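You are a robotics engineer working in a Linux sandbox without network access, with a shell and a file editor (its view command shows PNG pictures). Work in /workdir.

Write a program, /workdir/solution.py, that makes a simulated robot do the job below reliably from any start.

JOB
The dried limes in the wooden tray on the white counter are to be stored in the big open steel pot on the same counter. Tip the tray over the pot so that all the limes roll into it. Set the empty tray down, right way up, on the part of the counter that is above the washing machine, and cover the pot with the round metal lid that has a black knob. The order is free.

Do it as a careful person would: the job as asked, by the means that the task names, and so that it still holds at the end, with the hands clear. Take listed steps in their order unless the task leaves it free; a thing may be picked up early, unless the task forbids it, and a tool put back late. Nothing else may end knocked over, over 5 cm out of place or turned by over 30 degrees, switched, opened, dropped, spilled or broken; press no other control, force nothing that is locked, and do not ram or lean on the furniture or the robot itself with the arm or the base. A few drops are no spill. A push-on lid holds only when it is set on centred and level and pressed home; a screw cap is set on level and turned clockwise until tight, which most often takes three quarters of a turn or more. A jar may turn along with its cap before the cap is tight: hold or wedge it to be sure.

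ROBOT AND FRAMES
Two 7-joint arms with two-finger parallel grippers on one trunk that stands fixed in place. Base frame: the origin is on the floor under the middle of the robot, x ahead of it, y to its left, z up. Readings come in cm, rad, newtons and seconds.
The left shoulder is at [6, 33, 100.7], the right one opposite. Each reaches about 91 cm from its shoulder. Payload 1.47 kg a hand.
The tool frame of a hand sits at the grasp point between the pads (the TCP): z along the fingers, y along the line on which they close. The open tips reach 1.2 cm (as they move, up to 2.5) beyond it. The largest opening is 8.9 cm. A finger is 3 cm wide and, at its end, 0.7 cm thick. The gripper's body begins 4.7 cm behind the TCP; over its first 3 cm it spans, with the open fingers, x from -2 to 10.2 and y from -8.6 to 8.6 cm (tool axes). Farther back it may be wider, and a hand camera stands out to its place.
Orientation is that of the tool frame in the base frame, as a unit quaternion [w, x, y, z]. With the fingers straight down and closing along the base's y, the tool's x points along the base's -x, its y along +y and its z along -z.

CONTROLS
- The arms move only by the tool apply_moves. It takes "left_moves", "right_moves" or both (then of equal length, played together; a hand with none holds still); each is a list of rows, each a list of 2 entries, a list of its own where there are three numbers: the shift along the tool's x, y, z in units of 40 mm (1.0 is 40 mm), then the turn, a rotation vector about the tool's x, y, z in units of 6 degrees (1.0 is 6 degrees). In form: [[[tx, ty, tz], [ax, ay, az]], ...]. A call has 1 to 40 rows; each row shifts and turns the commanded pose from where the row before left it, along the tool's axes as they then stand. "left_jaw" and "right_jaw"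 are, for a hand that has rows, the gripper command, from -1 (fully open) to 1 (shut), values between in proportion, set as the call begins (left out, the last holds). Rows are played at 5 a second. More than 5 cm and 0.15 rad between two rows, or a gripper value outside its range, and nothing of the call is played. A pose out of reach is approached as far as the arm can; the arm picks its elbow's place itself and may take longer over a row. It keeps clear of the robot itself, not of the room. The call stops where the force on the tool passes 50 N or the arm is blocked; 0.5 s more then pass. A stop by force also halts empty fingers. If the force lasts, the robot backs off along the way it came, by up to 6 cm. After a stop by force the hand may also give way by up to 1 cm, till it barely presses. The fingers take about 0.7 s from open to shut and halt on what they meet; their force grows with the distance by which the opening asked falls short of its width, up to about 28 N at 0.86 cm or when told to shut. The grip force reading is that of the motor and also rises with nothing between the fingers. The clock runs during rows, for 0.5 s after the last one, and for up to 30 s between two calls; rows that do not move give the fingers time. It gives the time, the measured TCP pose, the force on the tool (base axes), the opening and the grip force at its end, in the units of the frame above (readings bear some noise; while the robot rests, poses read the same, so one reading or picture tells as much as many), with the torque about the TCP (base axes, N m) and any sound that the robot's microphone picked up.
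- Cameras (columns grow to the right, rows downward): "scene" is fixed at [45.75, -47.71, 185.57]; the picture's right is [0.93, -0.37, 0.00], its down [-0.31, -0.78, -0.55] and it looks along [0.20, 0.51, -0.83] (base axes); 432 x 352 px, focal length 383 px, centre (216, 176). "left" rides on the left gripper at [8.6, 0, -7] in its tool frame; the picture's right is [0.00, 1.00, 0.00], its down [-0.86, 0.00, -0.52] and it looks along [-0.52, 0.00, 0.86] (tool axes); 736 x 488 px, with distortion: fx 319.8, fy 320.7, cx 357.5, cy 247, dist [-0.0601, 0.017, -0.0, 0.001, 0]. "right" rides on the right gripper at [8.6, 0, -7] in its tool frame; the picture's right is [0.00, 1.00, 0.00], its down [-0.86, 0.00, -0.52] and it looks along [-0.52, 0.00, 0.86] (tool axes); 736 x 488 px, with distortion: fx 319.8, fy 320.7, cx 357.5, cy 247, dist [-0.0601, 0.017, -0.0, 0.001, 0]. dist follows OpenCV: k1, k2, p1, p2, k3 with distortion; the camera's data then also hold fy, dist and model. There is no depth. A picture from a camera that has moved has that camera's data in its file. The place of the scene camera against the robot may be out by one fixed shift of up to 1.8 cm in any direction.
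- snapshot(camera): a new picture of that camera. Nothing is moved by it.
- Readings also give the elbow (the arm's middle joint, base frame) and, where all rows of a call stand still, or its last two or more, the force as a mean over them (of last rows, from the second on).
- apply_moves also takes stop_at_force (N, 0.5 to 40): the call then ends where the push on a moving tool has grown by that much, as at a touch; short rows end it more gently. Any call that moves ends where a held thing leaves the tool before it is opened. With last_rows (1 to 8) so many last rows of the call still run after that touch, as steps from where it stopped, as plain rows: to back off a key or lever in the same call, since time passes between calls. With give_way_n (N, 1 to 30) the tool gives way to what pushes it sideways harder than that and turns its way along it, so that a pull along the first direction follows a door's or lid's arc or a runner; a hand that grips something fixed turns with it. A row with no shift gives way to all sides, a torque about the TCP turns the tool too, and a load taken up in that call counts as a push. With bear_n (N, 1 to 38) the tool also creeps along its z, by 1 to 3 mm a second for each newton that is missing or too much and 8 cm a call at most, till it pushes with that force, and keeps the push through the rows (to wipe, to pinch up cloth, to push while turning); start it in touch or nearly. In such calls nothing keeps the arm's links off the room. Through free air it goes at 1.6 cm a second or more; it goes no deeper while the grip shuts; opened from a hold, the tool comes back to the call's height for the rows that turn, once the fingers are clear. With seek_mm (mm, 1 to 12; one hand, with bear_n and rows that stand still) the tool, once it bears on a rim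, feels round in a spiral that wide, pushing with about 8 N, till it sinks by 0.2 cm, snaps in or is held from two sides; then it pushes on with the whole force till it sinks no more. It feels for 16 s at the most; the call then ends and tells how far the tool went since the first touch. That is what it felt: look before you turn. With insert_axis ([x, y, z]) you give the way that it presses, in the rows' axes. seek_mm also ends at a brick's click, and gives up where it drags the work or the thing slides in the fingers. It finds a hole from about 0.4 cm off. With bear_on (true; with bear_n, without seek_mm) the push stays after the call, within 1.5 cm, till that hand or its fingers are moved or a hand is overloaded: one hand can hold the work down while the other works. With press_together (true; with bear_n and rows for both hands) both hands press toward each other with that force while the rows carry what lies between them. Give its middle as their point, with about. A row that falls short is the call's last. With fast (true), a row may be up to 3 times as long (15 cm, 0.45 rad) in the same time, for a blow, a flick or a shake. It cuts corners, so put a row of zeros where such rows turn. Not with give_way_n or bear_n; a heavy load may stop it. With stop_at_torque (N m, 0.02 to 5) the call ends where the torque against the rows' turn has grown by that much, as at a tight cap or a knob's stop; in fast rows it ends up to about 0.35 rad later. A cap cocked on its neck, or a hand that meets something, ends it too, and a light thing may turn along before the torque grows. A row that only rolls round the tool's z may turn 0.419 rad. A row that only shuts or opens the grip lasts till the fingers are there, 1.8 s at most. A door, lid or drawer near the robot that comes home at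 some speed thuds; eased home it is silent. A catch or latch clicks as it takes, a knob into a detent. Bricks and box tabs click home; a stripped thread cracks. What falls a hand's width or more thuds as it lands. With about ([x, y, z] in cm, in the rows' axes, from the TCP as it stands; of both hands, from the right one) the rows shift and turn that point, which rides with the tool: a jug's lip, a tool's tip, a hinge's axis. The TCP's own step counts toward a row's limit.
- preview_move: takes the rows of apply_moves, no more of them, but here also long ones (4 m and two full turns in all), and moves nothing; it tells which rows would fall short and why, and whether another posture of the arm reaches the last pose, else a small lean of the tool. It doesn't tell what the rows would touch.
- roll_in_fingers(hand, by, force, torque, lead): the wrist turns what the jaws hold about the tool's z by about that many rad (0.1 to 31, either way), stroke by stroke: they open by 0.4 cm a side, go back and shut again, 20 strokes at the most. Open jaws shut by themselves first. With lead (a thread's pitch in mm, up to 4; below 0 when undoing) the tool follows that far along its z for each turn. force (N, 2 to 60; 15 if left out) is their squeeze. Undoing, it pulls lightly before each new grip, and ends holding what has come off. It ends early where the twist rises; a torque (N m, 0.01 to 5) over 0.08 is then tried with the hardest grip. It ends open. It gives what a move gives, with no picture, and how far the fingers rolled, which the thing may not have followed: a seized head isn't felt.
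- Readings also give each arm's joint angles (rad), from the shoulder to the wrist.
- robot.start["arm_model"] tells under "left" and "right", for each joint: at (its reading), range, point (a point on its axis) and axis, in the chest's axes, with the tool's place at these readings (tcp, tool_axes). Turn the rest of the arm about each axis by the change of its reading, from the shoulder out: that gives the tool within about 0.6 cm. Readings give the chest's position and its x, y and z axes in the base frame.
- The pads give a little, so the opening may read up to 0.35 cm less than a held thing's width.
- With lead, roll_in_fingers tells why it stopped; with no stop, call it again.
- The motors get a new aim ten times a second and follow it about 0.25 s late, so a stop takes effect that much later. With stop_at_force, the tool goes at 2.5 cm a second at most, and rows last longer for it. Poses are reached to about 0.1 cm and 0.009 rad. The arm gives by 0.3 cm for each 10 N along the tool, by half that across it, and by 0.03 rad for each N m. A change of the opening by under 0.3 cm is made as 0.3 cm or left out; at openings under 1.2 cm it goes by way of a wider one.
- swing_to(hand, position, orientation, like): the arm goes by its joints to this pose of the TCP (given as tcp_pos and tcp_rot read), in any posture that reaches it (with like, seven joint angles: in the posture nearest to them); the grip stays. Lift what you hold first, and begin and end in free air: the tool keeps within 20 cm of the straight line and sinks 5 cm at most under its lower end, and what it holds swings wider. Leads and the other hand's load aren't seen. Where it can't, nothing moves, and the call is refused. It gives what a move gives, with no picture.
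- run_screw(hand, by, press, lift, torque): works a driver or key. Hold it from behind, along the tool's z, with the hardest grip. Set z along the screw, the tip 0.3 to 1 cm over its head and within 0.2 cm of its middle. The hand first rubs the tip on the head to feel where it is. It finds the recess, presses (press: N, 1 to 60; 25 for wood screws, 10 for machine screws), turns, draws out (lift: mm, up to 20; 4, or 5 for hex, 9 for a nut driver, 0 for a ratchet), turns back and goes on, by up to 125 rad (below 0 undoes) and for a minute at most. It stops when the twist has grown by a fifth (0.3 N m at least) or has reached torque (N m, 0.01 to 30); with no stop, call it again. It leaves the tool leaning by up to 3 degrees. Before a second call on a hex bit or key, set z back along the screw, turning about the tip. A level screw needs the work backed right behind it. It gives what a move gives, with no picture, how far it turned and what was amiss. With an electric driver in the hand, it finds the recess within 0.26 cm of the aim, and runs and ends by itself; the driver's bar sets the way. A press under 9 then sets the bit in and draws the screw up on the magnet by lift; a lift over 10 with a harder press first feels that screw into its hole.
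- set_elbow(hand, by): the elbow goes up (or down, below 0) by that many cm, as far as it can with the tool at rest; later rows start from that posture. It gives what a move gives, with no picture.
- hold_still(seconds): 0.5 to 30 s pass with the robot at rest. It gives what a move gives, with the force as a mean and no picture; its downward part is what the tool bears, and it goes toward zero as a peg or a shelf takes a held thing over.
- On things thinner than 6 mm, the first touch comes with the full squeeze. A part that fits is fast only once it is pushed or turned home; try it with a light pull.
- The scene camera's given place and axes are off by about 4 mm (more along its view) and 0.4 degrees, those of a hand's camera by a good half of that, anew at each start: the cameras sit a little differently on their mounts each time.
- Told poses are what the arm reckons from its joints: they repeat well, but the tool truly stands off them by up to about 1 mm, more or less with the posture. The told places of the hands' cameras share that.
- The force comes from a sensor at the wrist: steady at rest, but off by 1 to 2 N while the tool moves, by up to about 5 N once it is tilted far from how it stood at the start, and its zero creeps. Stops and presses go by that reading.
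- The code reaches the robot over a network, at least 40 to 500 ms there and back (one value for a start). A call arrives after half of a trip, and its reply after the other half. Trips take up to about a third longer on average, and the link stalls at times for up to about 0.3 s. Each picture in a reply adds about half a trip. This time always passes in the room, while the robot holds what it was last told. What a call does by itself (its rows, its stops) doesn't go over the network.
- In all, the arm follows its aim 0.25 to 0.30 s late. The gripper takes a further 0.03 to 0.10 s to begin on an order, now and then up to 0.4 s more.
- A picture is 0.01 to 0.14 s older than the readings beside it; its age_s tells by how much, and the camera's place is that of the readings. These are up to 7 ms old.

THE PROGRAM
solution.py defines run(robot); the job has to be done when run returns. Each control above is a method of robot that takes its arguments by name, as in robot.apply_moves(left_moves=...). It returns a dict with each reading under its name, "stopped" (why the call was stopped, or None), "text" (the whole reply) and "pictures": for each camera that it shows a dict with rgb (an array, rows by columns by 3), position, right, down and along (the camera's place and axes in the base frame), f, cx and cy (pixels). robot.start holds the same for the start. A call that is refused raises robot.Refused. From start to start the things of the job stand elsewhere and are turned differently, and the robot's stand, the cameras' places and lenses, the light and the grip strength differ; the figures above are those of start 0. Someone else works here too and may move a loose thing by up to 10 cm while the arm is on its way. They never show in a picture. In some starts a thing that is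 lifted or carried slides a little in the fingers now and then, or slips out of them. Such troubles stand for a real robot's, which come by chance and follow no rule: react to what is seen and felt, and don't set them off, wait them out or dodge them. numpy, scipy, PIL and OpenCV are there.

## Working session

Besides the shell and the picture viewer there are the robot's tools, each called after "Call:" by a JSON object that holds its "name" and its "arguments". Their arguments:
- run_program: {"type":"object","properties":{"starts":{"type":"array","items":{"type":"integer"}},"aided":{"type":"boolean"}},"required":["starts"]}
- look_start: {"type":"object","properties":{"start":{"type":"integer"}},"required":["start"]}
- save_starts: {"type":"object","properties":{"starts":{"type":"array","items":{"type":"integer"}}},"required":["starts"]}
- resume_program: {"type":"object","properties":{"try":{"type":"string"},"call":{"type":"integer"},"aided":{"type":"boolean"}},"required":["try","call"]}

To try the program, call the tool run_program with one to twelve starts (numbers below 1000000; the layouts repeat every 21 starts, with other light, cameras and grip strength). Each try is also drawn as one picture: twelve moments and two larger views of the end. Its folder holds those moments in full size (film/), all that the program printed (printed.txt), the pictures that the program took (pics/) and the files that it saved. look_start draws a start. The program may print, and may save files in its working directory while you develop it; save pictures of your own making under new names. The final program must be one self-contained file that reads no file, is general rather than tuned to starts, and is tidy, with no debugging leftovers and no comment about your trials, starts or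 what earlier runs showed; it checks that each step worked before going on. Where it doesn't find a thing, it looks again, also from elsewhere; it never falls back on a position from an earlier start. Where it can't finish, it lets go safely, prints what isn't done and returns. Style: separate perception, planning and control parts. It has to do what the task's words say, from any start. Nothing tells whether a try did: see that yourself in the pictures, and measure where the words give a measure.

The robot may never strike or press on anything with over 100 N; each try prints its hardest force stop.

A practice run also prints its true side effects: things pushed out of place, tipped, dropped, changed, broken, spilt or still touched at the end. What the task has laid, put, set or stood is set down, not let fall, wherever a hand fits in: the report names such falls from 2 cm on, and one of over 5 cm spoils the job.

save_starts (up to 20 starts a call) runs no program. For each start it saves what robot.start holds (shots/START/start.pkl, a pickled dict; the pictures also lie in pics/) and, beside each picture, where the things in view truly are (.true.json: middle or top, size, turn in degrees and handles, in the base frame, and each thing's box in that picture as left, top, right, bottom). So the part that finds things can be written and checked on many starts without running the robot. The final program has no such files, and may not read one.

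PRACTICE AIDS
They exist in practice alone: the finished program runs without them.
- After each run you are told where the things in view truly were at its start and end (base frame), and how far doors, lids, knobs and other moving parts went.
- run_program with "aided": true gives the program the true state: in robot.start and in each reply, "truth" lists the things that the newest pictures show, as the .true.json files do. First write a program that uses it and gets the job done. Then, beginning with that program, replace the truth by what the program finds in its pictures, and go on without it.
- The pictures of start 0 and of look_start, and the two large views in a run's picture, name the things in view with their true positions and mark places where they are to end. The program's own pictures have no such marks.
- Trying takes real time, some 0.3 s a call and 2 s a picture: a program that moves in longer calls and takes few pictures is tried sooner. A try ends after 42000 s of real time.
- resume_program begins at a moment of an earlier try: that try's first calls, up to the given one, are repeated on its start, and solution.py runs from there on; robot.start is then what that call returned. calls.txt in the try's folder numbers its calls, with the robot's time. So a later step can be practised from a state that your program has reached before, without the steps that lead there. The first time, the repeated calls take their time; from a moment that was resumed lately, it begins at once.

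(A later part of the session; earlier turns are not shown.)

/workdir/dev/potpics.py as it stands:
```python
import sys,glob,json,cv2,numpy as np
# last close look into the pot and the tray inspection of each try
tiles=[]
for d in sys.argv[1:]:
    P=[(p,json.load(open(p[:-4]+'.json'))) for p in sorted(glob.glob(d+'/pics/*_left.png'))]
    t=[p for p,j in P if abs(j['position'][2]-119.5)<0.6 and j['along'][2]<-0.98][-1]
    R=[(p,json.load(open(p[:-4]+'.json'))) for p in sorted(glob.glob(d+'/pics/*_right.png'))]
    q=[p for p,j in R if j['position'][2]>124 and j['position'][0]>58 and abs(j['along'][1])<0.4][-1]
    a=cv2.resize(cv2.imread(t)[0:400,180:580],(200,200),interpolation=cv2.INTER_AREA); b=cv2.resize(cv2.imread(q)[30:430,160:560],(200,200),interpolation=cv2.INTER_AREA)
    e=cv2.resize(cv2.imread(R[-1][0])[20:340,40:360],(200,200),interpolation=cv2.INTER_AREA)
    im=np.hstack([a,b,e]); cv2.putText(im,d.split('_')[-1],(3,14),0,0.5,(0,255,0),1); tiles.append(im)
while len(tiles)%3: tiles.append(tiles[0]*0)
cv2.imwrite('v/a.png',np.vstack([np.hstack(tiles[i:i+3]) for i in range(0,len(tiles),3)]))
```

Call:
{"name": "run_program", "arguments": {"starts": [84,85,86,87,88,89,90,91,92,93,94,95]}}

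```text
start 84: the program ran to its end; ended at 128 s after 56 calls; force stops 0; side effects: none; picture: runs/055_start84/film.png
truly, at the start (base frame, cm): dried lime tray middle [76.0, 33.0, 89.5], turned 0.0 degrees; festive pot middle [82.0, 5.0, 94.0], turned 0.0 degrees; dried lime middle [83.0, 41.8, 89.0], turned 179.0 degrees; dried lime middle [74.0, 41.3, 88.8], turned 74.0 degrees; dried lime middle [68.6, 43.0, 89.1], turned -167.0 degrees; dried lime middle [78.8, 36.8, 89.1], turned 144.0 degrees; dried lime middle [74.6, 36.4, 88.8], turned -17.0 degrees; dried lime middle [69.3, 38.9, 88.8], turned 133.0 degrees; dried lime middle [83.0, 32.5, 89.3], turned 171.0 degrees; dried lime middle [78.8, 33.3, 89.1], turned -108.0 degrees; dried lime middle [74.0, 33.1, 89.3], turned -174.0 degrees; dried lime middle [68.7, 32.1, 88.9], turned 157.0 degrees; dried lime middle [82.7, 28.2, 89.3], turned -6.0 degrees; dried lime middle [77.1, 28.4, 88.9], turned -91.0 degrees; dried lime middle [74.6, 28.4, 88.8], turned -140.0 degrees; dried lime middle [69.2, 29.2, 88.9], turned -179.0 degrees
truly, at the end (base frame, cm): dried lime tray middle [78.7, 29.9, 89.5], turned 90.0 degrees; festive pot middle [82.0, 5.0, 94.0], turned 0.0 degrees; festive pot lid middle [81.9, 4.9, 102.9], turned -168.0 degrees; washer power button middle [58.5, -18.5, 78.5], slid to -0.0 (shut 0.0, open 0.3)
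truly, parts that move: washer power button slides from 0 (shut) to 3 (open) mm: -0 at the start, -0 to -0 on the way, -0 at the end
Done.

start 85: the program ran to its end; ended at 130 s after 55 calls; force stops 0; side effects: none; picture: runs/055_start85/film.png
truly, at the start (base frame, cm): dried lime tray middle [71.0, 33.0, 89.5], turned 0.0 degrees; festive pot middle [77.0, 5.0, 94.0], turned 0.0 degrees; dried lime middle [78.0, 41.8, 89.0], turned 179.0 degrees; dried lime middle [69.0, 41.3, 88.8], turned 74.0 degrees; dried lime middle [63.6, 43.0, 89.1], turned -167.0 degrees; dried lime middle [73.8, 36.8, 89.1], turned 144.0 degrees; dried lime middle [69.6, 36.4, 88.8], turned -17.0 degrees; dried lime middle [64.3, 38.9, 88.8], turned 133.0 degrees; dried lime middle [78.0, 32.5, 89.3], turned 171.0 degrees; dried lime middle [73.8, 33.3, 89.1], turned -108.0 degrees; dried lime middle [69.0, 33.1, 89.3], turned -174.0 degrees; dried lime middle [63.7, 32.1, 88.9], turned 157.0 degrees; dried lime middle [77.7, 28.2, 89.3], turned -6.0 degrees; dried lime middle [72.1, 28.4, 88.9], turned -91.0 degrees; dried lime middle [69.6, 28.4, 88.8], turned -140.0 degrees; dried lime middle [64.2, 29.2, 88.9], turned -179.0 degrees
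truly, at the end (base frame, cm): dried lime tray middle [74.6, 30.6, 89.5], turned 90.0 degrees; festive pot middle [77.0, 5.0, 94.0], turned 0.0 degrees; festive pot lid middle [77.0, 5.3, 102.9], turned 6.0 degrees; boiler reset button middle [81.2, -5.4, 146.4], slid to -0.0 (shut 0.0, open 0.3); washer power button middle [53.5, -18.5, 78.5], slid to -0.0 (shut 0.0, open 0.3); boiler radiator heat knob middle [80.2, -6.1, 150.6], turned to 90.0 degrees (shut 0.0, open 180.0); boiler tap heat knob middle [80.2, -1.5, 150.6], turned to 90.0 degrees (shut 0.0, open 180.0)
truly, parts that move: boiler reset button slides from 0 (shut) to 3 (open) mm: -0 at the start, -0 to -0 on the way, -0 at the end; washer power button slides from 0 (shut) to 3 (open) mm: -0 at the start, -0 to -0 on the way, -0 at the end; boiler radiator heat knob turns from 0 (shut) to 180 (open) degrees: 90 at the start, 90 to 90 on the way, 90 at the end; boiler tap heat knob turns from 0 (shut) to 180 (open) degrees: 90 at the start, 90 to 90 on the way, 90 at the end
Done.

start 86: the program ran to its end; ended at 124 s after 56 calls; force stops 0; side effects: none; picture: runs/055_start86/film.png
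truly, at the start (base frame, cm): dried lime tray middle [76.0, 33.0, 89.5], turned 0.0 degrees; festive pot middle [82.0, 5.0, 94.0], turned 0.0 degrees; dried lime middle [83.0, 41.8, 89.0], turned 179.0 degrees; dried lime middle [74.0, 41.3, 88.8], turned 74.0 degrees; dried lime middle [68.6, 43.0, 89.1], turned -167.0 degrees; dried lime middle [78.8, 36.8, 89.1], turned 144.0 degrees; dried lime middle [74.6, 36.4, 88.8], turned -17.0 degrees; dried lime middle [69.3, 38.9, 88.8], turned 133.0 degrees; dried lime middle [83.0, 32.5, 89.3], turned 171.0 degrees; dried lime middle [78.8, 33.3, 89.1], turned -108.0 degrees; dried lime middle [74.0, 33.1, 89.3], turned -174.0 degrees; dried lime middle [68.7, 32.1, 88.9], turned 157.0 degrees; dried lime middle [82.7, 28.2, 89.3], turned -6.0 degrees; dried lime middle [77.1, 28.4, 88.9], turned -91.0 degrees; dried lime middle [74.6, 28.4, 88.8], turned -140.0 degrees; dried lime middle [69.2, 29.2, 88.9], turned -179.0 degrees
truly, at the end (base frame, cm): dried lime tray middle [77.7, 30.0, 89.5], turned 90.0 degrees; festive pot middle [82.0, 5.0, 94.0], turned 0.0 degrees; counter above the washer top [84.0, 13.0, 87.5], turned 0.0 degrees; festive pot lid middle [81.8, 4.8, 102.9], turned 92.0 degrees; washer power button middle [58.5, -18.5, 78.5], slid to -0.0 (shut 0.0, open 0.3)
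truly, parts that move: washer power button slides from 0 (shut) to 3 (open) mm: -0 at the start, -0 to -0 on the way, -0 at the end
Done.

start 87: the program ran to its end; ended at 134 s after 55 calls; force stops 0; side effects: none; picture: runs/055_start87/film.png
truly, at the start (base frame, cm): dried lime tray middle [71.0, 28.0, 89.5], turned 0.0 degrees; festive pot middle [77.0, 0.0, 94.0], turned 0.0 degrees; dried lime middle [78.0, 36.8, 89.0], turned 179.0 degrees; dried lime middle [69.0, 36.3, 88.8], turned 74.0 degrees; dried lime middle [63.6, 38.0, 89.1], turned -167.0 degrees; dried lime middle [73.8, 31.8, 89.1], turned 144.0 degrees; dried lime middle [69.6, 31.4, 88.8], turned -17.0 degrees; dried lime middle [64.3, 33.9, 88.8], turned 133.0 degrees; dried lime middle [78.0, 27.5, 89.3], turned 171.0 degrees; dried lime middle [73.8, 28.3, 89.1], turned -108.0 degrees; dried lime middle [69.0, 28.1, 89.3], turned -174.0 degrees; dried lime middle [63.7, 27.1, 88.9], turned 157.0 degrees; dried lime middle [77.7, 23.2, 89.3], turned -6.0 degrees; dried lime middle [72.1, 23.4, 88.9], turned -91.0 degrees; dried lime middle [69.6, 23.4, 88.8], turned -140.0 degrees; dried lime middle [64.2, 24.2, 88.9], turned -179.0 degrees
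truly, at the end (base frame, cm): dried lime tray middle [74.6, 25.7, 89.5], turned 89.0 degrees; festive pot middle [77.0, 0.0, 94.0], turned 0.0 degrees; festive pot lid middle [77.1, -0.2, 102.9], turned -165.0 degrees; boiler radiator heat knob middle [80.2, -11.1, 150.6], turned to 90.0 degrees (shut 0.0, open 180.0); washer power button middle [53.5, -23.5, 78.5], slid to -0.0 (shut 0.0, open 0.3); boiler tap heat knob middle [80.2, -6.5, 150.6], turned to 90.0 degrees (shut 0.0, open 180.0); washer programme dial middle [52.1, -15.2, 76.1], turned to 0.0 degrees (shut 0.0, open 240.0); boiler season knob middle [80.2, -1.9, 150.6], turned to 60.0 degrees (shut 0.0, open 120.0)
truly, parts that move: boiler radiator heat knob turns from 0 (shut) to 180 (open) degrees: 90 at the start, 90 to 90 on the way, 90 at the end; washer power button slides from 0 (shut) to 3 (open) mm: -0 at the start, -0 to -0 on the way, -0 at the end; boiler tap heat knob turns from 0 (shut) to 180 (open) degrees: 90 at the start, 90 to 90 on the way, 90 at the end; washer programme dial turns from 0 (shut) to 240 (open) degrees: 0 at the start, 0 to 0 on the way, 0 at the end; boiler season knob turns from 0 (shut) to 120 (open) degrees: 60 at the start, 60 to 60 on the way, 60 at the end
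Done.

start 88: the program ran to its end; ended at 132 s after 56 calls; force stops 0; side effects: none; picture: runs/055_start88/film.png
truly, at the start (base frame, cm): dried lime tray middle [71.0, 28.0, 89.5], turned 0.0 degrees; festive pot middle [77.0, 0.0, 94.0], turned 0.0 degrees; dried lime middle [78.0, 36.8, 89.0], turned 179.0 degrees; dried lime middle [69.0, 36.3, 88.8], turned 74.0 degrees; dried lime middle [63.6, 38.0, 89.1], turned -167.0 degrees; dried lime middle [73.8, 31.8, 89.1], turned 144.0 degrees; dried lime middle [69.6, 31.4, 88.8], turned -17.0 degrees; dried lime middle [64.3, 33.9, 88.8], turned 133.0 degrees; dried lime middle [78.0, 27.5, 89.3], turned 171.0 degrees; dried lime middle [73.8, 28.3, 89.1], turned -108.0 degrees; dried lime middle [69.0, 28.1, 89.3], turned -174.0 degrees; dried lime middle [63.7, 27.1, 88.9], turned 157.0 degrees; dried lime middle [77.7, 23.2, 89.3], turned -6.0 degrees; dried lime middle [72.1, 23.4, 88.9], turned -91.0 degrees; dried lime middle [69.6, 23.4, 88.8], turned -140.0 degrees; dried lime middle [64.2, 24.2, 88.9], turned -179.0 degrees
truly, at the end (base frame, cm): dried lime tray middle [73.7, 25.9, 89.5], turned 90.0 degrees; festive pot middle [77.0, 0.0, 94.0], turned 0.0 degrees; counter above the washer top [79.0, 8.0, 87.5], turned 0.0 degrees; festive pot lid middle [76.9, -0.1, 102.9], turned -67.0 degrees; washer power button middle [53.5, -23.5, 78.5], slid to -0.0 (shut 0.0, open 0.3); washer programme dial middle [52.1, -15.2, 76.1], turned to 0.0 degrees (shut 0.0, open 240.0)
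truly, parts that move: washer power button slides from 0 (shut) to 3 (open) mm: -0 at the start, -0 to -0 on the way, -0 at the end; washer programme dial turns from 0 (shut) to 240 (open) degrees: 0 at the start, 0 to 0 on the way, 0 at the end
Done.

start 89: the program ran to its end; ended at 121 s after 56 calls; force stops 0; side effects: none; picture: runs/055_start89/film.png
truly, at the start (base frame, cm): dried lime tray middle [71.0, 33.0, 89.5], turned 0.0 degrees; festive pot middle [77.0, 5.0, 94.0], turned 0.0 degrees; dried lime middle [78.0, 41.8, 89.0], turned 179.0 degrees; dried lime middle [69.0, 41.3, 88.8], turned 74.0 degrees; dried lime middle [63.6, 43.0, 89.1], turned -167.0 degrees; dried lime middle [73.8, 36.8, 89.1], turned 144.0 degrees; dried lime middle [69.6, 36.4, 88.8], turned -17.0 degrees; dried lime middle [64.3, 38.9, 88.8], turned 133.0 degrees; dried lime middle [78.0, 32.5, 89.3], turned 171.0 degrees; dried lime middle [73.8, 33.3, 89.1], turned -108.0 degrees; dried lime middle [69.0, 33.1, 89.3], turned -174.0 degrees; dried lime middle [63.7, 32.1, 88.9], turned 157.0 degrees; dried lime middle [77.7, 28.2, 89.3], turned -6.0 degrees; dried lime middle [72.1, 28.4, 88.9], turned -91.0 degrees; dried lime middle [69.6, 28.4, 88.8], turned -140.0 degrees; dried lime middle [64.2, 29.2, 88.9], turned -179.0 degrees
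truly, at the end (base frame, cm): dried lime tray middle [73.7, 30.8, 89.5], turned 90.0 degrees; festive pot middle [77.0, 5.0, 94.0], turned 0.0 degrees; festive pot lid middle [77.1, 4.8, 102.9], turned -77.0 degrees; boiler reset button middle [81.2, -5.4, 146.4], slid to -0.0 (shut 0.0, open 0.3); washer power button middle [53.5, -18.5, 78.5], slid to -0.0 (shut 0.0, open 0.3); boiler radiator heat knob middle [80.2, -6.1, 150.6], turned to 90.0 degrees (shut 0.0, open 180.0)
truly, parts that move: boiler reset button slides from 0 (shut) to 3 (open) mm: -0 at the start, -0 to -0 on the way, -0 at the end; washer power button slides from 0 (shut) to 3 (open) mm: -0 at the start, -0 to -0 on the way, -0 at the end; boiler radiator heat knob turns from 0 (shut) to 180 (open) degrees: 90 at the start, 90 to 90 on the way, 90 at the end
Done.

start 90: the program ran to its end; ended at 116 s after 56 calls; force stops 0; side effects: none; picture: runs/055_start90/film.png
truly, at the start (base frame, cm): dried lime tray middle [71.0, 38.0, 89.5], turned 0.0 degrees; festive pot middle [77.0, 10.0, 94.0], turned 0.0 degrees; dried lime middle [78.0, 46.8, 89.0], turned 179.0 degrees; dried lime middle [69.0, 46.3, 88.8], turned 74.0 degrees; dried lime middle [63.6, 48.0, 89.1], turned -167.0 degrees; dried lime middle [73.8, 41.8, 89.1], turned 144.0 degrees; dried lime middle [69.6, 41.4, 88.8], turned -17.0 degrees; dried lime middle [64.3, 43.9, 88.8], turned 133.0 degrees; dried lime middle [78.0, 37.5, 89.3], turned 171.0 degrees; dried lime middle [73.8, 38.3, 89.1], turned -108.0 degrees; dried lime middle [69.0, 38.1, 89.3], turned -174.0 degrees; dried lime middle [63.7, 37.1, 88.9], turned 157.0 degrees; dried lime middle [77.7, 33.2, 89.3], turned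 -6.0 degrees; dried lime middle [72.1, 33.4, 88.9], turned -91.0 degrees; dried lime middle [69.6, 33.4, 88.8], turned -140.0 degrees; dried lime middle [64.2, 34.2, 88.9], turned -179.0 degrees
truly, at the end (base frame, cm): dried lime tray middle [73.6, 35.9, 89.5], turned 90.0 degrees; festive pot middle [77.0, 10.0, 94.0], turned 0.0 degrees; festive pot lid middle [77.1, 10.0, 102.9], turned -165.0 degrees; washer power button middle [53.5, -13.5, 78.5], slid to -0.0 (shut 0.0, open 0.3); boiler reset button middle [81.2, -0.4, 146.4], slid to -0.0 (shut 0.0, open 0.3)
truly, parts that move: washer power button slides from 0 (shut) to 3 (open) mm: -0 at the start, -0 to -0 on the way, -0 at the end; boiler reset button slides from 0 (shut) to 3 (open) mm: -0 at the start, -0 to -0 on the way, -0 at the end
Done.

start 91: the program ran to its end; ended at 121 s after 56 calls; force stops 0; side effects: none; picture: runs/055_start91/film.png
truly, at the start (base frame, cm): dried lime tray middle [76.0, 33.0, 89.5], turned 0.0 degrees; festive pot middle [82.0, 5.0, 94.0], turned 0.0 degrees; dried lime middle [83.0, 41.8, 89.0], turned 179.0 degrees; dried lime middle [74.0, 41.3, 88.8], turned 74.0 degrees; dried lime middle [68.6, 43.0, 89.1], turned -167.0 degrees; dried lime middle [78.8, 36.8, 89.1], turned 144.0 degrees; dried lime middle [74.6, 36.4, 88.8], turned -17.0 degrees; dried lime middle [69.3, 38.9, 88.8], turned 133.0 degrees; dried lime middle [83.0, 32.5, 89.3], turned 171.0 degrees; dried lime middle [78.8, 33.3, 89.1], turned -108.0 degrees; dried lime middle [74.0, 33.1, 89.3], turned -174.0 degrees; dried lime middle [68.7, 32.1, 88.9], turned 157.0 degrees; dried lime middle [82.7, 28.2, 89.3], turned -6.0 degrees; dried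 lime middle [77.1, 28.4, 88.9], turned -91.0 degrees; dried lime middle [74.6, 28.4, 88.8], turned -140.0 degrees; dried lime middle [69.2, 29.2, 88.9], turned -179.0 degrees
truly, at the end (base frame, cm): dried lime tray middle [78.7, 30.2, 89.5], turned 90.0 degrees; festive pot middle [82.0, 5.0, 94.0], turned 0.0 degrees; counter above the washer top [84.0, 13.0, 87.5], turned 0.0 degrees; festive pot lid middle [81.9, 4.9, 102.9], turned 103.0 degrees; washer power button middle [58.5, -18.5, 78.5], slid to -0.0 (shut 0.0, open 0.3)
truly, parts that move: washer power button slides from 0 (shut) to 3 (open) mm: -0 at the start, -0 to -0 on the way, -0 at the end
Done.

start 92: the program ran to its end; ended at 137 s after 56 calls; force stops 0; side effects: none; picture: runs/055_start92/film.png
truly, at the start (base frame, cm): dried lime tray middle [76.0, 33.0, 89.5], turned 0.0 degrees; festive pot middle [82.0, 5.0, 94.0], turned 0.0 degrees; dried lime middle [83.0, 41.8, 89.0], turned 179.0 degrees; dried lime middle [74.0, 41.3, 88.8], turned 74.0 degrees; dried lime middle [68.6, 43.0, 89.1], turned -167.0 degrees; dried lime middle [78.8, 36.8, 89.1], turned 144.0 degrees; dried lime middle [74.6, 36.4, 88.8], turned -17.0 degrees; dried lime middle [69.3, 38.9, 88.8], turned 133.0 degrees; dried lime middle [83.0, 32.5, 89.3], turned 171.0 degrees; dried lime middle [78.8, 33.3, 89.1], turned -108.0 degrees; dried lime middle [74.0, 33.1, 89.3], turned -174.0 degrees; dried lime middle [68.7, 32.1, 88.9], turned 157.0 degrees; dried lime middle [82.7, 28.2, 89.3], turned -6.0 degrees; dried lime middle [77.1, 28.4, 88.9], turned -91.0 degrees; dried lime middle [74.6, 28.4, 88.8], turned -140.0 degrees; dried lime middle [69.2, 29.2,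 88.9], turned -179.0 degrees
truly, at the end (base frame, cm): dried lime tray middle [78.6, 30.7, 89.5], turned 90.0 degrees; festive pot middle [82.0, 5.0, 94.0], turned 0.0 degrees; festive pot lid middle [82.0, 5.3, 102.9], turned -78.0 degrees; washer power button middle [58.5, -18.5, 78.5], slid to -0.0 (shut 0.0, open 0.3)
truly, parts that move: washer power button slides from 0 (shut) to 3 (open) mm: -0 at the start, -0 to -0 on the way, -0 at the end
Done.

start 93: the program ran to its end; ended at 121 s after 57 calls; force stops 0; side effects: none; picture: runs/055_start93/film.png
truly, at the start (base frame, cm): dried lime tray middle [71.0, 38.0, 89.5], turned 0.0 degrees; festive pot middle [77.0, 10.0, 94.0], turned 0.0 degrees; dried lime middle [78.0, 46.8, 89.0], turned 179.0 degrees; dried lime middle [69.0, 46.3, 88.8], turned 74.0 degrees; dried lime middle [63.6, 48.0, 89.1], turned -167.0 degrees; dried lime middle [73.8, 41.8, 89.1], turned 144.0 degrees; dried lime middle [69.6, 41.4, 88.8], turned -17.0 degrees; dried lime middle [64.3, 43.9, 88.8], turned 133.0 degrees; dried lime middle [78.0, 37.5, 89.3], turned 171.0 degrees; dried lime middle [73.8, 38.3, 89.1], turned -108.0 degrees; dried lime middle [69.0, 38.1, 89.3], turned -174.0 degrees; dried lime middle [63.7, 37.1, 88.9], turned 157.0 degrees; dried lime middle [77.7, 33.2, 89.3], turned -6.0 degrees; dried lime middle [72.1, 33.4, 88.9], turned -91.0 degrees; dried lime middle [69.6, 33.4, 88.8], turned -140.0 degrees; dried lime middle [64.2, 34.2, 88.9], turned -179.0 degrees
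truly, at the end (base frame, cm): dried lime tray middle [72.6, 34.7, 89.5], turned 89.0 degrees; festive pot middle [77.0, 10.0, 94.0], turned 0.0 degrees; festive pot lid middle [77.0, 9.9, 102.9], turned -175.0 degrees; washer power button middle [53.5, -13.5, 78.5], slid to -0.0 (shut 0.0, open 0.3)
truly, parts that move: washer power button slides from 0 (shut) to 3 (open) mm: -0 at the start, -0 to -0 on the way, -0 at the end
Done.

start 94: the program ran to its end; ended at 132 s after 55 calls; force stops 0; side effects: none; picture: runs/055_start94/film.png
truly, at the start (base frame, cm): dried lime tray middle [71.0, 33.0, 89.5], turned 0.0 degrees; festive pot middle [77.0, 5.0, 94.0], turned 0.0 degrees; dried lime middle [78.0, 41.8, 89.0], turned 179.0 degrees; dried lime middle [69.0, 41.3, 88.8], turned 74.0 degrees; dried lime middle [63.6, 43.0, 89.1], turned -167.0 degrees; dried lime middle [73.8, 36.8, 89.1], turned 144.0 degrees; dried lime middle [69.6, 36.4, 88.8], turned -17.0 degrees; dried lime middle [64.3, 38.9, 88.8], turned 133.0 degrees; dried lime middle [78.0, 32.5, 89.3], turned 171.0 degrees; dried lime middle [73.8, 33.3, 89.1], turned -108.0 degrees; dried lime middle [69.0, 33.1, 89.3], turned -174.0 degrees; dried lime middle [63.7, 32.1, 88.9], turned 157.0 degrees; dried lime middle [77.7, 28.2, 89.3], turned -6.0 degrees; dried lime middle [72.1, 28.4, 88.9], turned -91.0 degrees; dried lime middle [69.6, 28.4, 88.8], turned -140.0 degrees; dried lime middle [64.2, 29.2, 88.9], turned -179.0 degrees
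truly, at the end (base frame, cm): dried lime tray middle [73.8, 30.9, 89.5], turned 91.0 degrees; festive pot middle [77.0, 5.0, 94.0], turned 0.0 degrees; counter above the washer top [79.0, 13.0, 87.5], turned 0.0 degrees; festive pot lid middle [77.3, 4.8, 102.9], turned -71.0 degrees; washer power button middle [53.5, -18.5, 78.5], slid to -0.0 (shut 0.0, open 0.3)
truly, parts that move: washer power button slides from 0 (shut) to 3 (open) mm: -0 at the start, -0 to -0 on the way, -0 at the end
Done.

start 95: the program ran to its end; ended at 124 s after 57 calls; force stops 0; side effects: none; picture: runs/055_start95/film.png
truly, at the start (base frame, cm): dried lime tray middle [71.0, 28.0, 89.5], turned 0.0 degrees; festive pot middle [77.0, 0.0, 94.0], turned 0.0 degrees; dried lime middle [78.0, 36.8, 89.0], turned 179.0 degrees; dried lime middle [69.0, 36.3, 88.8], turned 74.0 degrees; dried lime middle [63.6, 38.0, 89.1], turned -167.0 degrees; dried lime middle [73.8, 31.8, 89.1], turned 144.0 degrees; dried lime middle [69.6, 31.4, 88.8], turned -17.0 degrees; dried lime middle [64.3, 33.9, 88.8], turned 133.0 degrees; dried lime middle [78.0, 27.5, 89.3], turned 171.0 degrees; dried lime middle [73.8, 28.3, 89.1], turned -108.0 degrees; dried lime middle [69.0, 28.1, 89.3], turned -174.0 degrees; dried lime middle [63.7, 27.1, 88.9], turned 157.0 degrees; dried lime middle [77.7, 23.2, 89.3], turned -6.0 degrees; dried lime middle [72.1, 23.4, 88.9], turned -91.0 degrees; dried lime middle [69.6, 23.4, 88.8], turned -140.0 degrees; dried lime middle [64.2, 24.2, 88.9], turned -179.0 degrees
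truly, at the end (base frame, cm): dried lime tray middle [72.6, 25.4, 89.5], turned 90.0 degrees; festive pot middle [77.0, 0.0, 94.0], turned 0.0 degrees; festive pot lid middle [76.8, -0.2, 102.9], turned 119.0 degrees; washer power button middle [53.5, -23.5, 78.5], slid to -0.0 (shut 0.0, open 0.3)
truly, parts that move: washer power button slides from 0 (shut) to 3 (open) mm: -0 at the start, -0 to -0 on the way, -0 at the end
Done.
```

```bash
cd /workdir && python3 dev/potpics.py runs/055_*
```

```text
(no output)
```

View /workdir/v/a.png

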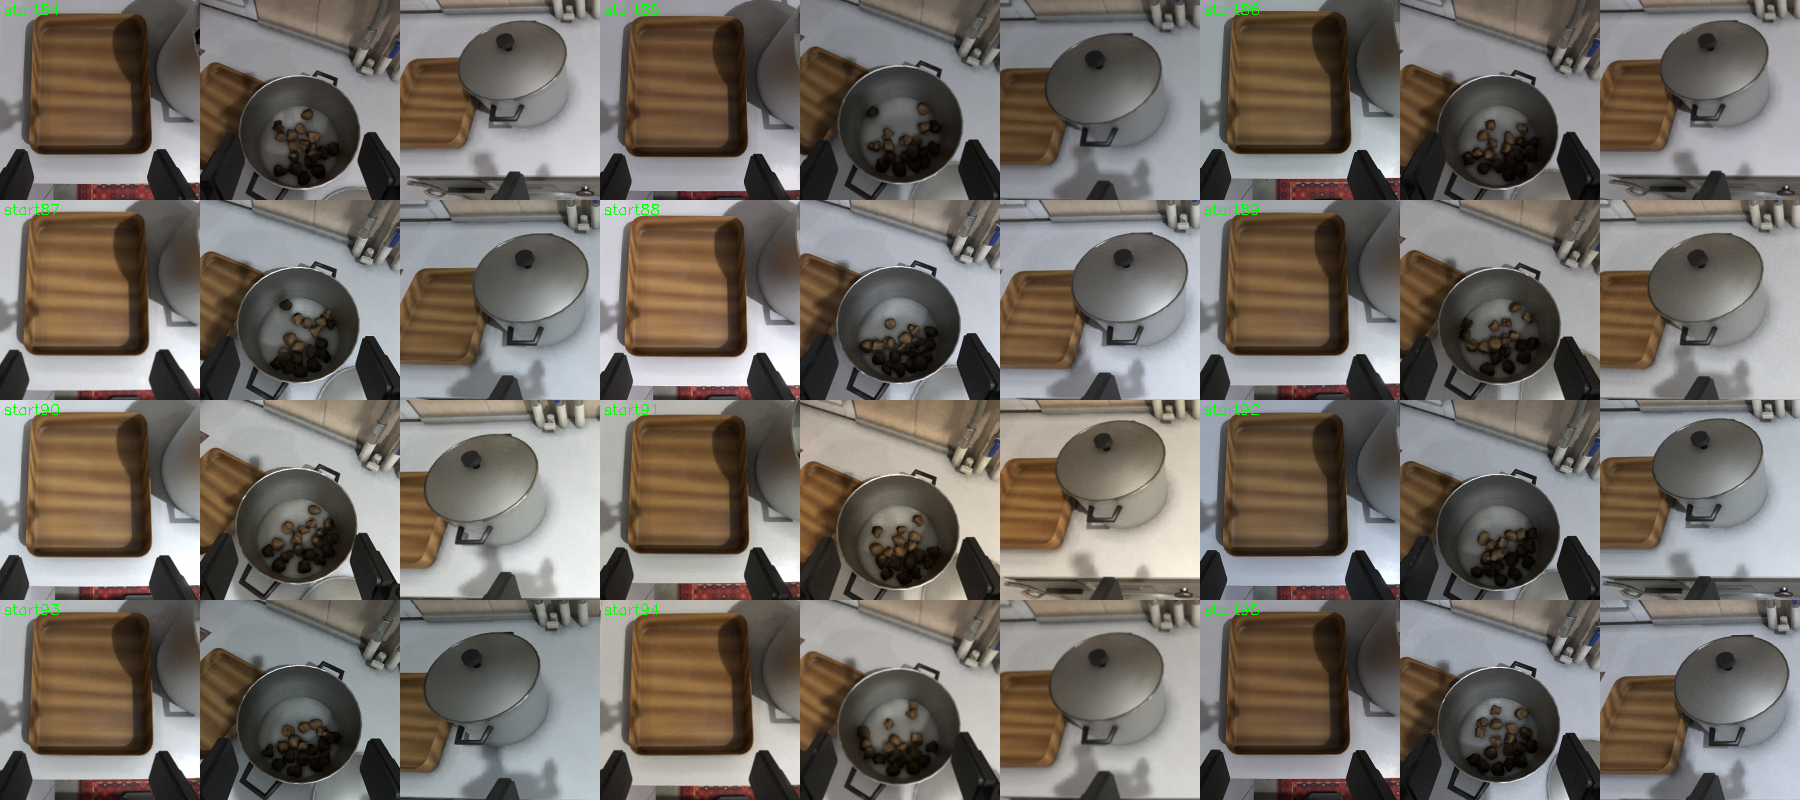

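Call:
{"name": "run_program", "arguments": {"starts": [96,97,98,99,100,101,102,103,104,105,106,107]}}

```text
start 96: the program ran to its end; ended at 173 s after 83 calls; force stops 0; side effects: none; picture: runs/056_start96/film.png
truly, at the start (base frame, cm): dried lime tray middle [71.0, 33.0, 89.5], turned 0.0 degrees; festive pot middle [77.0, 5.0, 94.0], turned 0.0 degrees; dried lime middle [78.0, 41.8, 89.0], turned 179.0 degrees; dried lime middle [69.0, 41.3, 88.8], turned 74.0 degrees; dried lime middle [63.6, 43.0, 89.1], turned -167.0 degrees; dried lime middle [73.8, 36.8, 89.1], turned 144.0 degrees; dried lime middle [69.6, 36.4, 88.8], turned -17.0 degrees; dried lime middle [64.3, 38.9, 88.8], turned 133.0 degrees; dried lime middle [78.0, 32.5, 89.3], turned 171.0 degrees; dried lime middle [73.8, 33.3, 89.1], turned -108.0 degrees; dried lime middle [69.0, 33.1, 89.3], turned -174.0 degrees; dried lime middle [63.7, 32.1, 88.9], turned 157.0 degrees; dried lime middle [77.7, 28.2, 89.3], turned -6.0 degrees; dried lime middle [72.1, 28.4, 88.9], turned -91.0 degrees; dried lime middle [69.6, 28.4, 88.8], turned -140.0 degrees; dried lime middle [64.2, 29.2, 88.9], turned -179.0 degrees
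truly, at the end (base frame, cm): dried lime tray middle [73.7, 30.1, 89.5], turned 90.0 degrees; festive pot middle [77.0, 5.0, 94.0], turned 0.0 degrees; festive pot lid middle [76.8, 4.8, 102.9], turned -159.0 degrees; boiler reset button middle [81.2, -5.4, 146.4], slid to -0.0 (shut 0.0, open 0.3); washer power button middle [53.5, -18.5, 78.5], slid to -0.0 (shut 0.0, open 0.3); boiler radiator heat knob middle [80.2, -6.1, 150.6], turned to 90.0 degrees (shut 0.0, open 180.0)
truly, parts that move: boiler reset button slides from 0 (shut) to 3 (open) mm: -0 at the start, -0 to -0 on the way, -0 at the end; washer power button slides from 0 (shut) to 3 (open) mm: -0 at the start, -0 to -0 on the way, -0 at the end; boiler radiator heat knob turns from 0 (shut) to 180 (open) degrees: 90 at the start, 90 to 90 on the way, 90 at the end
Setback: what the left hand held has slipped out
Setback: what the right hand held has slipped out
Done.

start 97: the program ran to its end; ended at 124 s after 56 calls; force stops 0; side effects: none; picture: runs/056_start97/film.png
truly, at the start (base frame, cm): dried lime tray middle [71.0, 33.0, 89.5], turned 0.0 degrees; festive pot middle [77.0, 5.0, 94.0], turned 0.0 degrees; dried lime middle [78.0, 41.8, 89.0], turned 179.0 degrees; dried lime middle [69.0, 41.3, 88.8], turned 74.0 degrees; dried lime middle [63.6, 43.0, 89.1], turned -167.0 degrees; dried lime middle [73.8, 36.8, 89.1], turned 144.0 degrees; dried lime middle [69.6, 36.4, 88.8], turned -17.0 degrees; dried lime middle [64.3, 38.9, 88.8], turned 133.0 degrees; dried lime middle [78.0, 32.5, 89.3], turned 171.0 degrees; dried lime middle [73.8, 33.3, 89.1], turned -108.0 degrees; dried lime middle [69.0, 33.1, 89.3], turned -174.0 degrees;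 dried lime middle [63.7, 32.1, 88.9], turned 157.0 degrees; dried lime middle [77.7, 28.2, 89.3], turned -6.0 degrees; dried lime middle [72.1, 28.4, 88.9], turned -91.0 degrees; dried lime middle [69.6, 28.4, 88.8], turned -140.0 degrees; dried lime middle [64.2, 29.2, 88.9], turned -179.0 degrees
truly, at the end (base frame, cm): dried lime tray middle [73.7, 29.5, 89.5], turned 90.0 degrees; festive pot middle [77.0, 5.0, 94.0], turned 0.0 degrees; festive pot lid middle [77.0, 4.8, 102.9], turned -175.0 degrees; boiler reset button middle [81.2, -5.4, 146.4], slid to -0.0 (shut 0.0, open 0.3); washer power button middle [53.5, -18.5, 78.5], slid to -0.0 (shut 0.0, open 0.3); boiler radiator heat knob middle [80.2, -6.1, 150.6], turned to 90.0 degrees (shut 0.0, open 180.0)
truly, parts that move: boiler reset button slides from 0 (shut) to 3 (open) mm: -0 at the start, -0 to -0 on the way, -0 at the end; washer power button slides from 0 (shut) to 3 (open) mm: -0 at the start, -0 to -0 on the way, -0 at the end; boiler radiator heat knob turns from 0 (shut) to 180 (open) degrees: 90 at the start, 90 to 90 on the way, 90 at the end
Done.

start 98: the program ran to its end; ended at 138 s after 61 calls; force stops 0; side effects: none; picture: runs/056_start98/film.png
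truly, at the start (base frame, cm): dried lime tray middle [71.0, 28.0, 89.5], turned 0.0 degrees; festive pot middle [77.0, 0.0, 94.0], turned 0.0 degrees; dried lime middle [78.0, 36.8, 89.0], turned 179.0 degrees; dried lime middle [69.0, 36.3, 88.8], turned 74.0 degrees; dried lime middle [63.6, 38.0, 89.1], turned -167.0 degrees; dried lime middle [73.8, 31.8, 89.1], turned 144.0 degrees; dried lime middle [69.6, 31.4, 88.8], turned -17.0 degrees; dried lime middle [64.3, 33.9, 88.8], turned 133.0 degrees; dried lime middle [78.0, 27.5, 89.3], turned 171.0 degrees; dried lime middle [73.8, 28.3, 89.1], turned -108.0 degrees; dried lime middle [69.0, 28.1, 89.3], turned -174.0 degrees; dried lime middle [63.7, 27.1, 88.9], turned 157.0 degrees; dried lime middle [77.7, 23.2, 89.3], turned -6.0 degrees; dried lime middle [72.1, 23.4, 88.9], turned -91.0 degrees; dried lime middle [69.6, 23.4, 88.8], turned -140.0 degrees; dried lime middle [64.2, 24.2, 88.9], turned -179.0 degrees
truly, at the end (base frame, cm): dried lime tray middle [81.1, 27.5, 89.5], turned 90.0 degrees; festive pot middle [77.0, 0.0, 94.0], turned 0.0 degrees; counter above the washer top [79.0, 8.0, 87.5], turned 0.0 degrees; festive pot lid middle [77.1, -0.1, 102.9], turned 14.0 degrees; washer power button middle [53.5, -23.5, 78.5], slid to -0.0 (shut 0.0, open 0.3)
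truly, parts that move: washer power button slides from 0 (shut) to 3 (open) mm: -0 at the start, -0 to -0 on the way, -0 at the end
Setback: the tray is no longer where it was seen
Done.

start 99: the program ran to its end; ended at 123 s after 56 calls; force stops 0; side effects: none; picture: runs/056_start99/film.png
truly, at the start (base frame, cm): dried lime tray middle [71.0, 33.0, 89.5], turned 0.0 degrees; festive pot middle [77.0, 5.0, 94.0], turned 0.0 degrees; dried lime middle [78.0, 41.8, 89.0], turned 179.0 degrees; dried lime middle [69.0, 41.3, 88.8], turned 74.0 degrees; dried lime middle [63.6, 43.0, 89.1], turned -167.0 degrees; dried lime middle [73.8, 36.8, 89.1], turned 144.0 degrees; dried lime middle [69.6, 36.4, 88.8], turned -17.0 degrees; dried lime middle [64.3, 38.9, 88.8], turned 133.0 degrees; dried lime middle [78.0, 32.5, 89.3], turned 171.0 degrees; dried lime middle [73.8, 33.3, 89.1], turned -108.0 degrees; dried lime middle [69.0, 33.1, 89.3], turned -174.0 degrees; dried lime middle [63.7, 32.1, 88.9], turned 157.0 degrees; dried lime middle [77.7, 28.2, 89.3], turned -6.0 degrees; dried lime middle [72.1, 28.4, 88.9], turned -91.0 degrees; dried lime middle [69.6, 28.4, 88.8], turned -140.0 degrees; dried lime middle [64.2, 29.2, 88.9], turned -179.0 degrees
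truly, at the end (base frame, cm): dried lime tray middle [72.7, 30.8, 89.5], turned 89.0 degrees; festive pot middle [77.0, 5.1, 94.0], turned 0.0 degrees; festive pot lid middle [77.0, 5.0, 102.9], turned -171.0 degrees; boiler reset button middle [81.2, -5.4, 146.4], slid to -0.0 (shut 0.0, open 0.3); washer power button middle [53.5, -18.5, 78.5], slid to -0.0 (shut 0.0, open 0.3); boiler radiator heat knob middle [80.2, -6.1, 150.6], turned to 90.0 degrees (shut 0.0, open 180.0)
truly, parts that move: boiler reset button slides from 0 (shut) to 3 (open) mm: -0 at the start, -0 to -0 on the way, -0 at the end; washer power button slides from 0 (shut) to 3 (open) mm: -0 at the start, -0 to -0 on the way, -0 at the end; boiler radiator heat knob turns from 0 (shut) to 180 (open) degrees: 90 at the start, 90 to 90 on the way, 90 at the end
Done.

start 100: the program ran to its end; ended at 123 s after 56 calls; force stops 0; side effects: none; picture: runs/056_start100/film.png
truly, at the start (base frame, cm): dried lime tray middle [71.0, 38.0, 89.5], turned 0.0 degrees; festive pot middle [77.0, 10.0, 94.0], turned 0.0 degrees; dried lime middle [78.0, 46.8, 89.0], turned 179.0 degrees; dried lime middle [69.0, 46.3, 88.8], turned 74.0 degrees; dried lime middle [63.6, 48.0, 89.1], turned -167.0 degrees; dried lime middle [73.8, 41.8, 89.1], turned 144.0 degrees; dried lime middle [69.6, 41.4, 88.8], turned -17.0 degrees; dried lime middle [64.3, 43.9, 88.8], turned 133.0 degrees; dried lime middle [78.0, 37.5, 89.3], turned 171.0 degrees; dried lime middle [73.8, 38.3, 89.1], turned -108.0 degrees; dried lime middle [69.0, 38.1, 89.3], turned -174.0 degrees; dried lime middle [63.7, 37.1, 88.9], turned 157.0 degrees; dried lime middle [77.7, 33.2, 89.3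], turned -6.0 degrees; dried lime middle [72.1, 33.4, 88.9], turned -91.0 degrees; dried lime middle [69.6, 33.4, 88.8], turned -140.0 degrees; dried lime middle [64.2, 34.2, 88.9], turned -179.0 degrees
truly, at the end (base frame, cm): dried lime tray middle [73.6, 35.1, 89.5], turned 90.0 degrees; festive pot middle [77.0, 10.0, 94.0], turned 0.0 degrees; counter above the washer top [79.0, 18.0, 87.5], turned 0.0 degrees; festive pot lid middle [76.9, 10.0, 102.9], turned -156.0 degrees; washer power button middle [53.5, -13.5, 78.5], slid to -0.0 (shut 0.0, open 0.3)
truly, parts that move: washer power button slides from 0 (shut) to 3 (open) mm: -0 at the start, -0 to -0 on the way, -0 at the end
Done.

start 101: the program ran to its end; ended at 130 s after 56 calls; force stops 0; side effects: none; picture: runs/056_start101/film.png
truly, at the start (base frame, cm): dried lime tray middle [76.0, 33.0, 89.5], turned 0.0 degrees; festive pot middle [82.0, 5.0, 94.0], turned 0.0 degrees; dried lime middle [83.0, 41.8, 89.0], turned 179.0 degrees; dried lime middle [74.0, 41.3, 88.8], turned 74.0 degrees; dried lime middle [68.6, 43.0, 89.1], turned -167.0 degrees; dried lime middle [78.8, 36.8, 89.1], turned 144.0 degrees; dried lime middle [74.6, 36.4, 88.8], turned -17.0 degrees; dried lime middle [69.3, 38.9, 88.8], turned 133.0 degrees; dried lime middle [83.0, 32.5, 89.3], turned 171.0 degrees; dried lime middle [78.8, 33.3, 89.1], turned -108.0 degrees; dried lime middle [74.0, 33.1, 89.3], turned -174.0 degrees; dried lime middle [68.7, 32.1, 88.9], turned 157.0 degrees; dried lime middle [82.7, 28.2, 89.3], turned -6.0 degrees; dried lime middle [77.1, 28.4, 88.9], turned -91.0 degrees; dried lime middle [74.6, 28.4, 88.8], turned -140.0 degrees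; dried lime middle [69.2, 29.2, 88.9], turned -179.0 degrees
truly, at the end (base frame, cm): dried lime tray middle [78.7, 30.5, 89.5], turned 90.0 degrees; festive pot middle [82.0, 5.0, 94.0], turned 0.0 degrees; festive pot lid middle [82.0, 5.0, 102.9], turned -164.0 degrees; washer power button middle [58.5, -18.5, 78.5], slid to -0.0 (shut 0.0, open 0.3)
truly, parts that move: washer power button slides from 0 (shut) to 3 (open) mm: -0 at the start, -0 to -0 on the way, -0 at the end
Done.

start 102: the program ran to its end; ended at 120 s after 56 calls; force stops 0; side effects: none; picture: runs/056_start102/film.png
truly, at the start (base frame, cm): dried lime tray middle [71.0, 33.0, 89.5], turned 0.0 degrees; festive pot middle [77.0, 5.0, 94.0], turned 0.0 degrees; dried lime middle [78.0, 41.8, 89.0], turned 179.0 degrees; dried lime middle [69.0, 41.3, 88.8], turned 74.0 degrees; dried lime middle [63.6, 43.0, 89.1], turned -167.0 degrees; dried lime middle [73.8, 36.8, 89.1], turned 144.0 degrees; dried lime middle [69.6, 36.4, 88.8], turned -17.0 degrees; dried lime middle [64.3, 38.9, 88.8], turned 133.0 degrees; dried lime middle [78.0, 32.5, 89.3], turned 171.0 degrees; dried lime middle [73.8, 33.3, 89.1], turned -108.0 degrees; dried lime middle [69.0, 33.1, 89.3], turned -174.0 degrees; dried lime middle [63.7, 32.1, 88.9], turned 157.0 degrees; dried lime middle [77.7, 28.2, 89.3], turned -6.0 degrees; dried lime middle [72.1, 28.4, 88.9], turned -91.0 degrees; dried lime middle [69.6, 28.4, 88.8], turned -140.0 degrees; dried lime middle [64.2, 29.2, 88.9], turned -179.0 degrees
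truly, at the end (base frame, cm): dried lime tray middle [73.6, 30.9, 89.5], turned 90.0 degrees; festive pot middle [77.0, 5.0, 94.0], turned 0.0 degrees; festive pot lid middle [77.2, 5.0, 102.9], turned -169.0 degrees; washer power button middle [53.5, -18.5, 78.5], slid to -0.0 (shut 0.0, open 0.3)
truly, parts that move: washer power button slides from 0 (shut) to 3 (open) mm: -0 at the start, -0 to -0 on the way, -0 at the end
Done.

start 103: the program ran to its end; ended at 114 s after 56 calls; force stops 0; side effects: none; picture: runs/056_start103/film.png
truly, at the start (base frame, cm): dried lime tray middle [71.0, 33.0, 89.5], turned 0.0 degrees; festive pot middle [77.0, 5.0, 94.0], turned 0.0 degrees; dried lime middle [78.0, 41.8, 89.0], turned 179.0 degrees; dried lime middle [69.0, 41.3, 88.8], turned 74.0 degrees; dried lime middle [63.6, 43.0, 89.1], turned -167.0 degrees; dried lime middle [73.8, 36.8, 89.1], turned 144.0 degrees; dried lime middle [69.6, 36.4, 88.8], turned -17.0 degrees; dried lime middle [64.3, 38.9, 88.8], turned 133.0 degrees; dried lime middle [78.0, 32.5, 89.3], turned 171.0 degrees; dried lime middle [73.8, 33.3, 89.1], turned -108.0 degrees; dried lime middle [69.0, 33.1, 89.3], turned -174.0 degrees; dried lime middle [63.7, 32.1, 88.9], turned 157.0 degrees; dried lime middle [77.7, 28.2, 89.3], turned -6.0 degrees; dried lime middle [72.1, 28.4, 88.9], turned -91.0 degrees; dried lime middle [69.6, 28.4, 88.8], turned -140.0 degrees; dried lime middle [64.2, 29.2, 88.9], turned -179.0 degrees
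truly, at the end (base frame, cm): dried lime tray middle [72.7, 30.5, 89.5], turned 90.0 degrees; festive pot middle [77.0, 5.1, 94.0], turned 0.0 degrees; festive pot lid middle [76.9, 5.0, 102.9], turned 7.0 degrees; washer power button middle [53.5, -18.5, 78.5], slid to -0.0 (shut 0.0, open 0.3)
truly, parts that move: washer power button slides from 0 (shut) to 3 (open) mm: -0 at the start, -0 to -0 on the way, -0 at the end
Done.

start 104: the program ran to its end; ended at 124 s after 56 calls; force stops 0; side effects: none; picture: runs/056_start104/film.png
truly, at the start (base frame, cm): dried lime tray middle [76.0, 33.0, 89.5], turned 0.0 degrees; festive pot middle [82.0, 5.0, 94.0], turned 0.0 degrees; dried lime middle [83.0, 41.8, 89.0], turned 179.0 degrees; dried lime middle [74.0, 41.3, 88.8], turned 74.0 degrees; dried lime middle [68.6, 43.0, 89.1], turned -167.0 degrees; dried lime middle [78.8, 36.8, 89.1], turned 144.0 degrees; dried lime middle [74.6, 36.4, 88.8], turned -17.0 degrees; dried lime middle [69.3, 38.9, 88.8], turned 133.0 degrees; dried lime middle [83.0, 32.5, 89.3], turned 171.0 degrees; dried lime middle [78.8, 33.3, 89.1], turned -108.0 degrees; dried lime middle [74.0, 33.1, 89.3], turned -174.0 degrees; dried lime middle [68.7, 32.1, 88.9], turned 157.0 degrees; dried lime middle [82.7, 28.2, 89.3], turned -6.0 degrees; dried lime middle [77.1, 28.4, 88.9], turned -91.0 degrees; dried lime middle [74.6, 28.4, 88.8], turned -140.0 degrees; dried lime middle [69.2, 29.2, 88.9], turned -179.0 degrees
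truly, at the end (base frame, cm): dried lime tray middle [77.7, 29.7, 89.5], turned 90.0 degrees; festive pot middle [82.0, 5.0, 94.0], turned 0.0 degrees; counter above the washer top [84.0, 13.0, 87.5], turned 0.0 degrees; festive pot lid middle [82.0, 4.7, 102.9], turned 90.0 degrees; washer power button middle [58.5, -18.5, 78.5], slid to -0.0 (shut 0.0, open 0.3)
truly, parts that move: washer power button slides from 0 (shut) to 3 (open) mm: -0 at the start, -0 to -0 on the way, -0 at the end
Done.

start 105: the program ran to its end; ended at 126 s after 56 calls; force stops 0; side effects: none; picture: runs/056_start105/film.png
truly, at the start (base frame, cm): dried lime tray middle [76.0, 33.0, 89.5], turned 0.0 degrees; festive pot middle [82.0, 5.0, 94.0], turned 0.0 degrees; dried lime middle [83.0, 41.8, 89.0], turned 179.0 degrees; dried lime middle [74.0, 41.3, 88.8], turned 74.0 degrees; dried lime middle [68.6, 43.0, 89.1], turned -167.0 degrees; dried lime middle [78.8, 36.8, 89.1], turned 144.0 degrees; dried lime middle [74.6, 36.4, 88.8], turned -17.0 degrees; dried lime middle [69.3, 38.9, 88.8], turned 133.0 degrees; dried lime middle [83.0, 32.5, 89.3], turned 171.0 degrees; dried lime middle [78.8, 33.3, 89.1], turned -108.0 degrees; dried lime middle [74.0, 33.1, 89.3], turned -174.0 degrees; dried lime middle [68.7, 32.1, 88.9], turned 157.0 degrees; dried lime middle [82.7, 28.2, 89.3], turned -6.0 degrees; dried lime middle [77.1, 28.4, 88.9], turned -91.0 degrees; dried lime middle [74.6, 28.4, 88.8], turned -140.0 degrees; dried lime middle [69.2, 29.2, 88.9], turned -179.0 degrees
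truly, at the end (base frame, cm): dried lime tray middle [77.7, 29.7, 89.5], turned 90.0 degrees; festive pot middle [82.0, 5.0, 94.0], turned 0.0 degrees; festive pot lid middle [82.2, 4.5, 102.9], turned -168.0 degrees; washer power button middle [58.5, -18.5, 78.5], slid to -0.0 (shut 0.0, open 0.3)
truly, parts that move: washer power button slides from 0 (shut) to 3 (open) mm: -0 at the start, -0 to -0 on the way, -0 at the end
Done.

start 106: the program ran to its end; ended at 126 s after 55 calls; force stops 0; side effects: none; picture: runs/056_start106/film.png
truly, at the start (base frame, cm): dried lime tray middle [71.0, 33.0, 89.5], turned 0.0 degrees; festive pot middle [77.0, 5.0, 94.0], turned 0.0 degrees; dried lime middle [78.0, 41.8, 89.0], turned 179.0 degrees; dried lime middle [69.0, 41.3, 88.8], turned 74.0 degrees; dried lime middle [63.6, 43.0, 89.1], turned -167.0 degrees; dried lime middle [73.8, 36.8, 89.1], turned 144.0 degrees; dried lime middle [69.6, 36.4, 88.8], turned -17.0 degrees; dried lime middle [64.3, 38.9, 88.8], turned 133.0 degrees; dried lime middle [78.0, 32.5, 89.3], turned 171.0 degrees; dried lime middle [73.8, 33.3, 89.1], turned -108.0 degrees; dried lime middle [69.0, 33.1, 89.3], turned -174.0 degrees; dried lime middle [63.7, 32.1, 88.9], turned 157.0 degrees; dried lime middle [77.7, 28.2, 89.3], turned -6.0 degrees; dried lime middle [72.1, 28.4, 88.9], turned -91.0 degrees; dried lime middle [69.6, 28.4, 88.8], turned -140.0 degrees; dried lime middle [64.2, 29.2, 88.9], turned -179.0 degrees
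truly, at the end (base frame, cm): dried lime tray middle [73.7, 30.2, 89.5], turned 91.0 degrees; festive pot middle [77.0, 5.0, 94.0], turned 0.0 degrees; festive pot lid middle [76.9, 5.0, 102.9], turned 5.0 degrees; boiler reset button middle [81.2, -5.4, 146.4], slid to -0.0 (shut 0.0, open 0.3); washer power button middle [53.5, -18.5, 78.5], slid to -0.0 (shut 0.0, open 0.3); boiler radiator heat knob middle [80.2, -6.1, 150.6], turned to 90.0 degrees (shut 0.0, open 180.0); washer programme dial middle [52.1, -10.2, 76.1], turned to 0.0 degrees (shut 0.0, open 240.0)
truly, parts that move: boiler reset button slides from 0 (shut) to 3 (open) mm: -0 at the start, -0 to -0 on the way, -0 at the end; washer power button slides from 0 (shut) to 3 (open) mm: -0 at the start, -0 to -0 on the way, -0 at the end; boiler radiator heat knob turns from 0 (shut) to 180 (open) degrees: 90 at the start, 90 to 90 on the way, 90 at the end; washer programme dial turns from 0 (shut) to 240 (open) degrees: 0 at the start, 0 to 0 on the way, 0 at the end
Done.

start 107: the program ran to its end; ended at 140 s after 56 calls; force stops 0; side effects: none; picture: runs/056_start107/film.png
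truly, at the start (base frame, cm): dried lime tray middle [76.0, 33.0, 89.5], turned 0.0 degrees; festive pot middle [82.0, 5.0, 94.0], turned 0.0 degrees; dried lime middle [83.0, 41.8, 89.0], turned 179.0 degrees; dried lime middle [74.0, 41.3, 88.8], turned 74.0 degrees; dried lime middle [68.6, 43.0, 89.1], turned -167.0 degrees; dried lime middle [78.8, 36.8, 89.1], turned 144.0 degrees; dried lime middle [74.6, 36.4, 88.8], turned -17.0 degrees; dried lime middle [69.3, 38.9, 88.8], turned 133.0 degrees; dried lime middle [83.0, 32.5, 89.3], turned 171.0 degrees; dried lime middle [78.8, 33.3, 89.1], turned -108.0 degrees; dried lime middle [74.0, 33.1, 89.3], turned -174.0 degrees; dried lime middle [68.7, 32.1, 88.9], turned 157.0 degrees; dried lime middle [82.7, 28.2, 89.3], turned -6.0 degrees; dried lime middle [77.1, 28.4, 88.9], turned -91.0 degrees; dried lime middle [74.6, 28.4, 88.8], turned -140.0 degrees; dried lime middle [69.2, 29.2, 88.9], turned -179.0 degrees
truly, at the end (base frame, cm): dried lime tray middle [78.7, 30.1, 89.5], turned 90.0 degrees; festive pot middle [82.0, 5.0, 94.0], turned 0.0 degrees; counter above the washer top [84.0, 13.0, 87.5], turned 0.0 degrees; festive pot lid middle [82.0, 4.9, 102.9], turned 92.0 degrees; washer power button middle [58.5, -18.5, 78.5], slid to -0.0 (shut 0.0, open 0.3)
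truly, parts that move: washer power button slides from 0 (shut) to 3 (open) mm: -0 at the start, -0 to -0 on the way, -0 at the end
Done.
```

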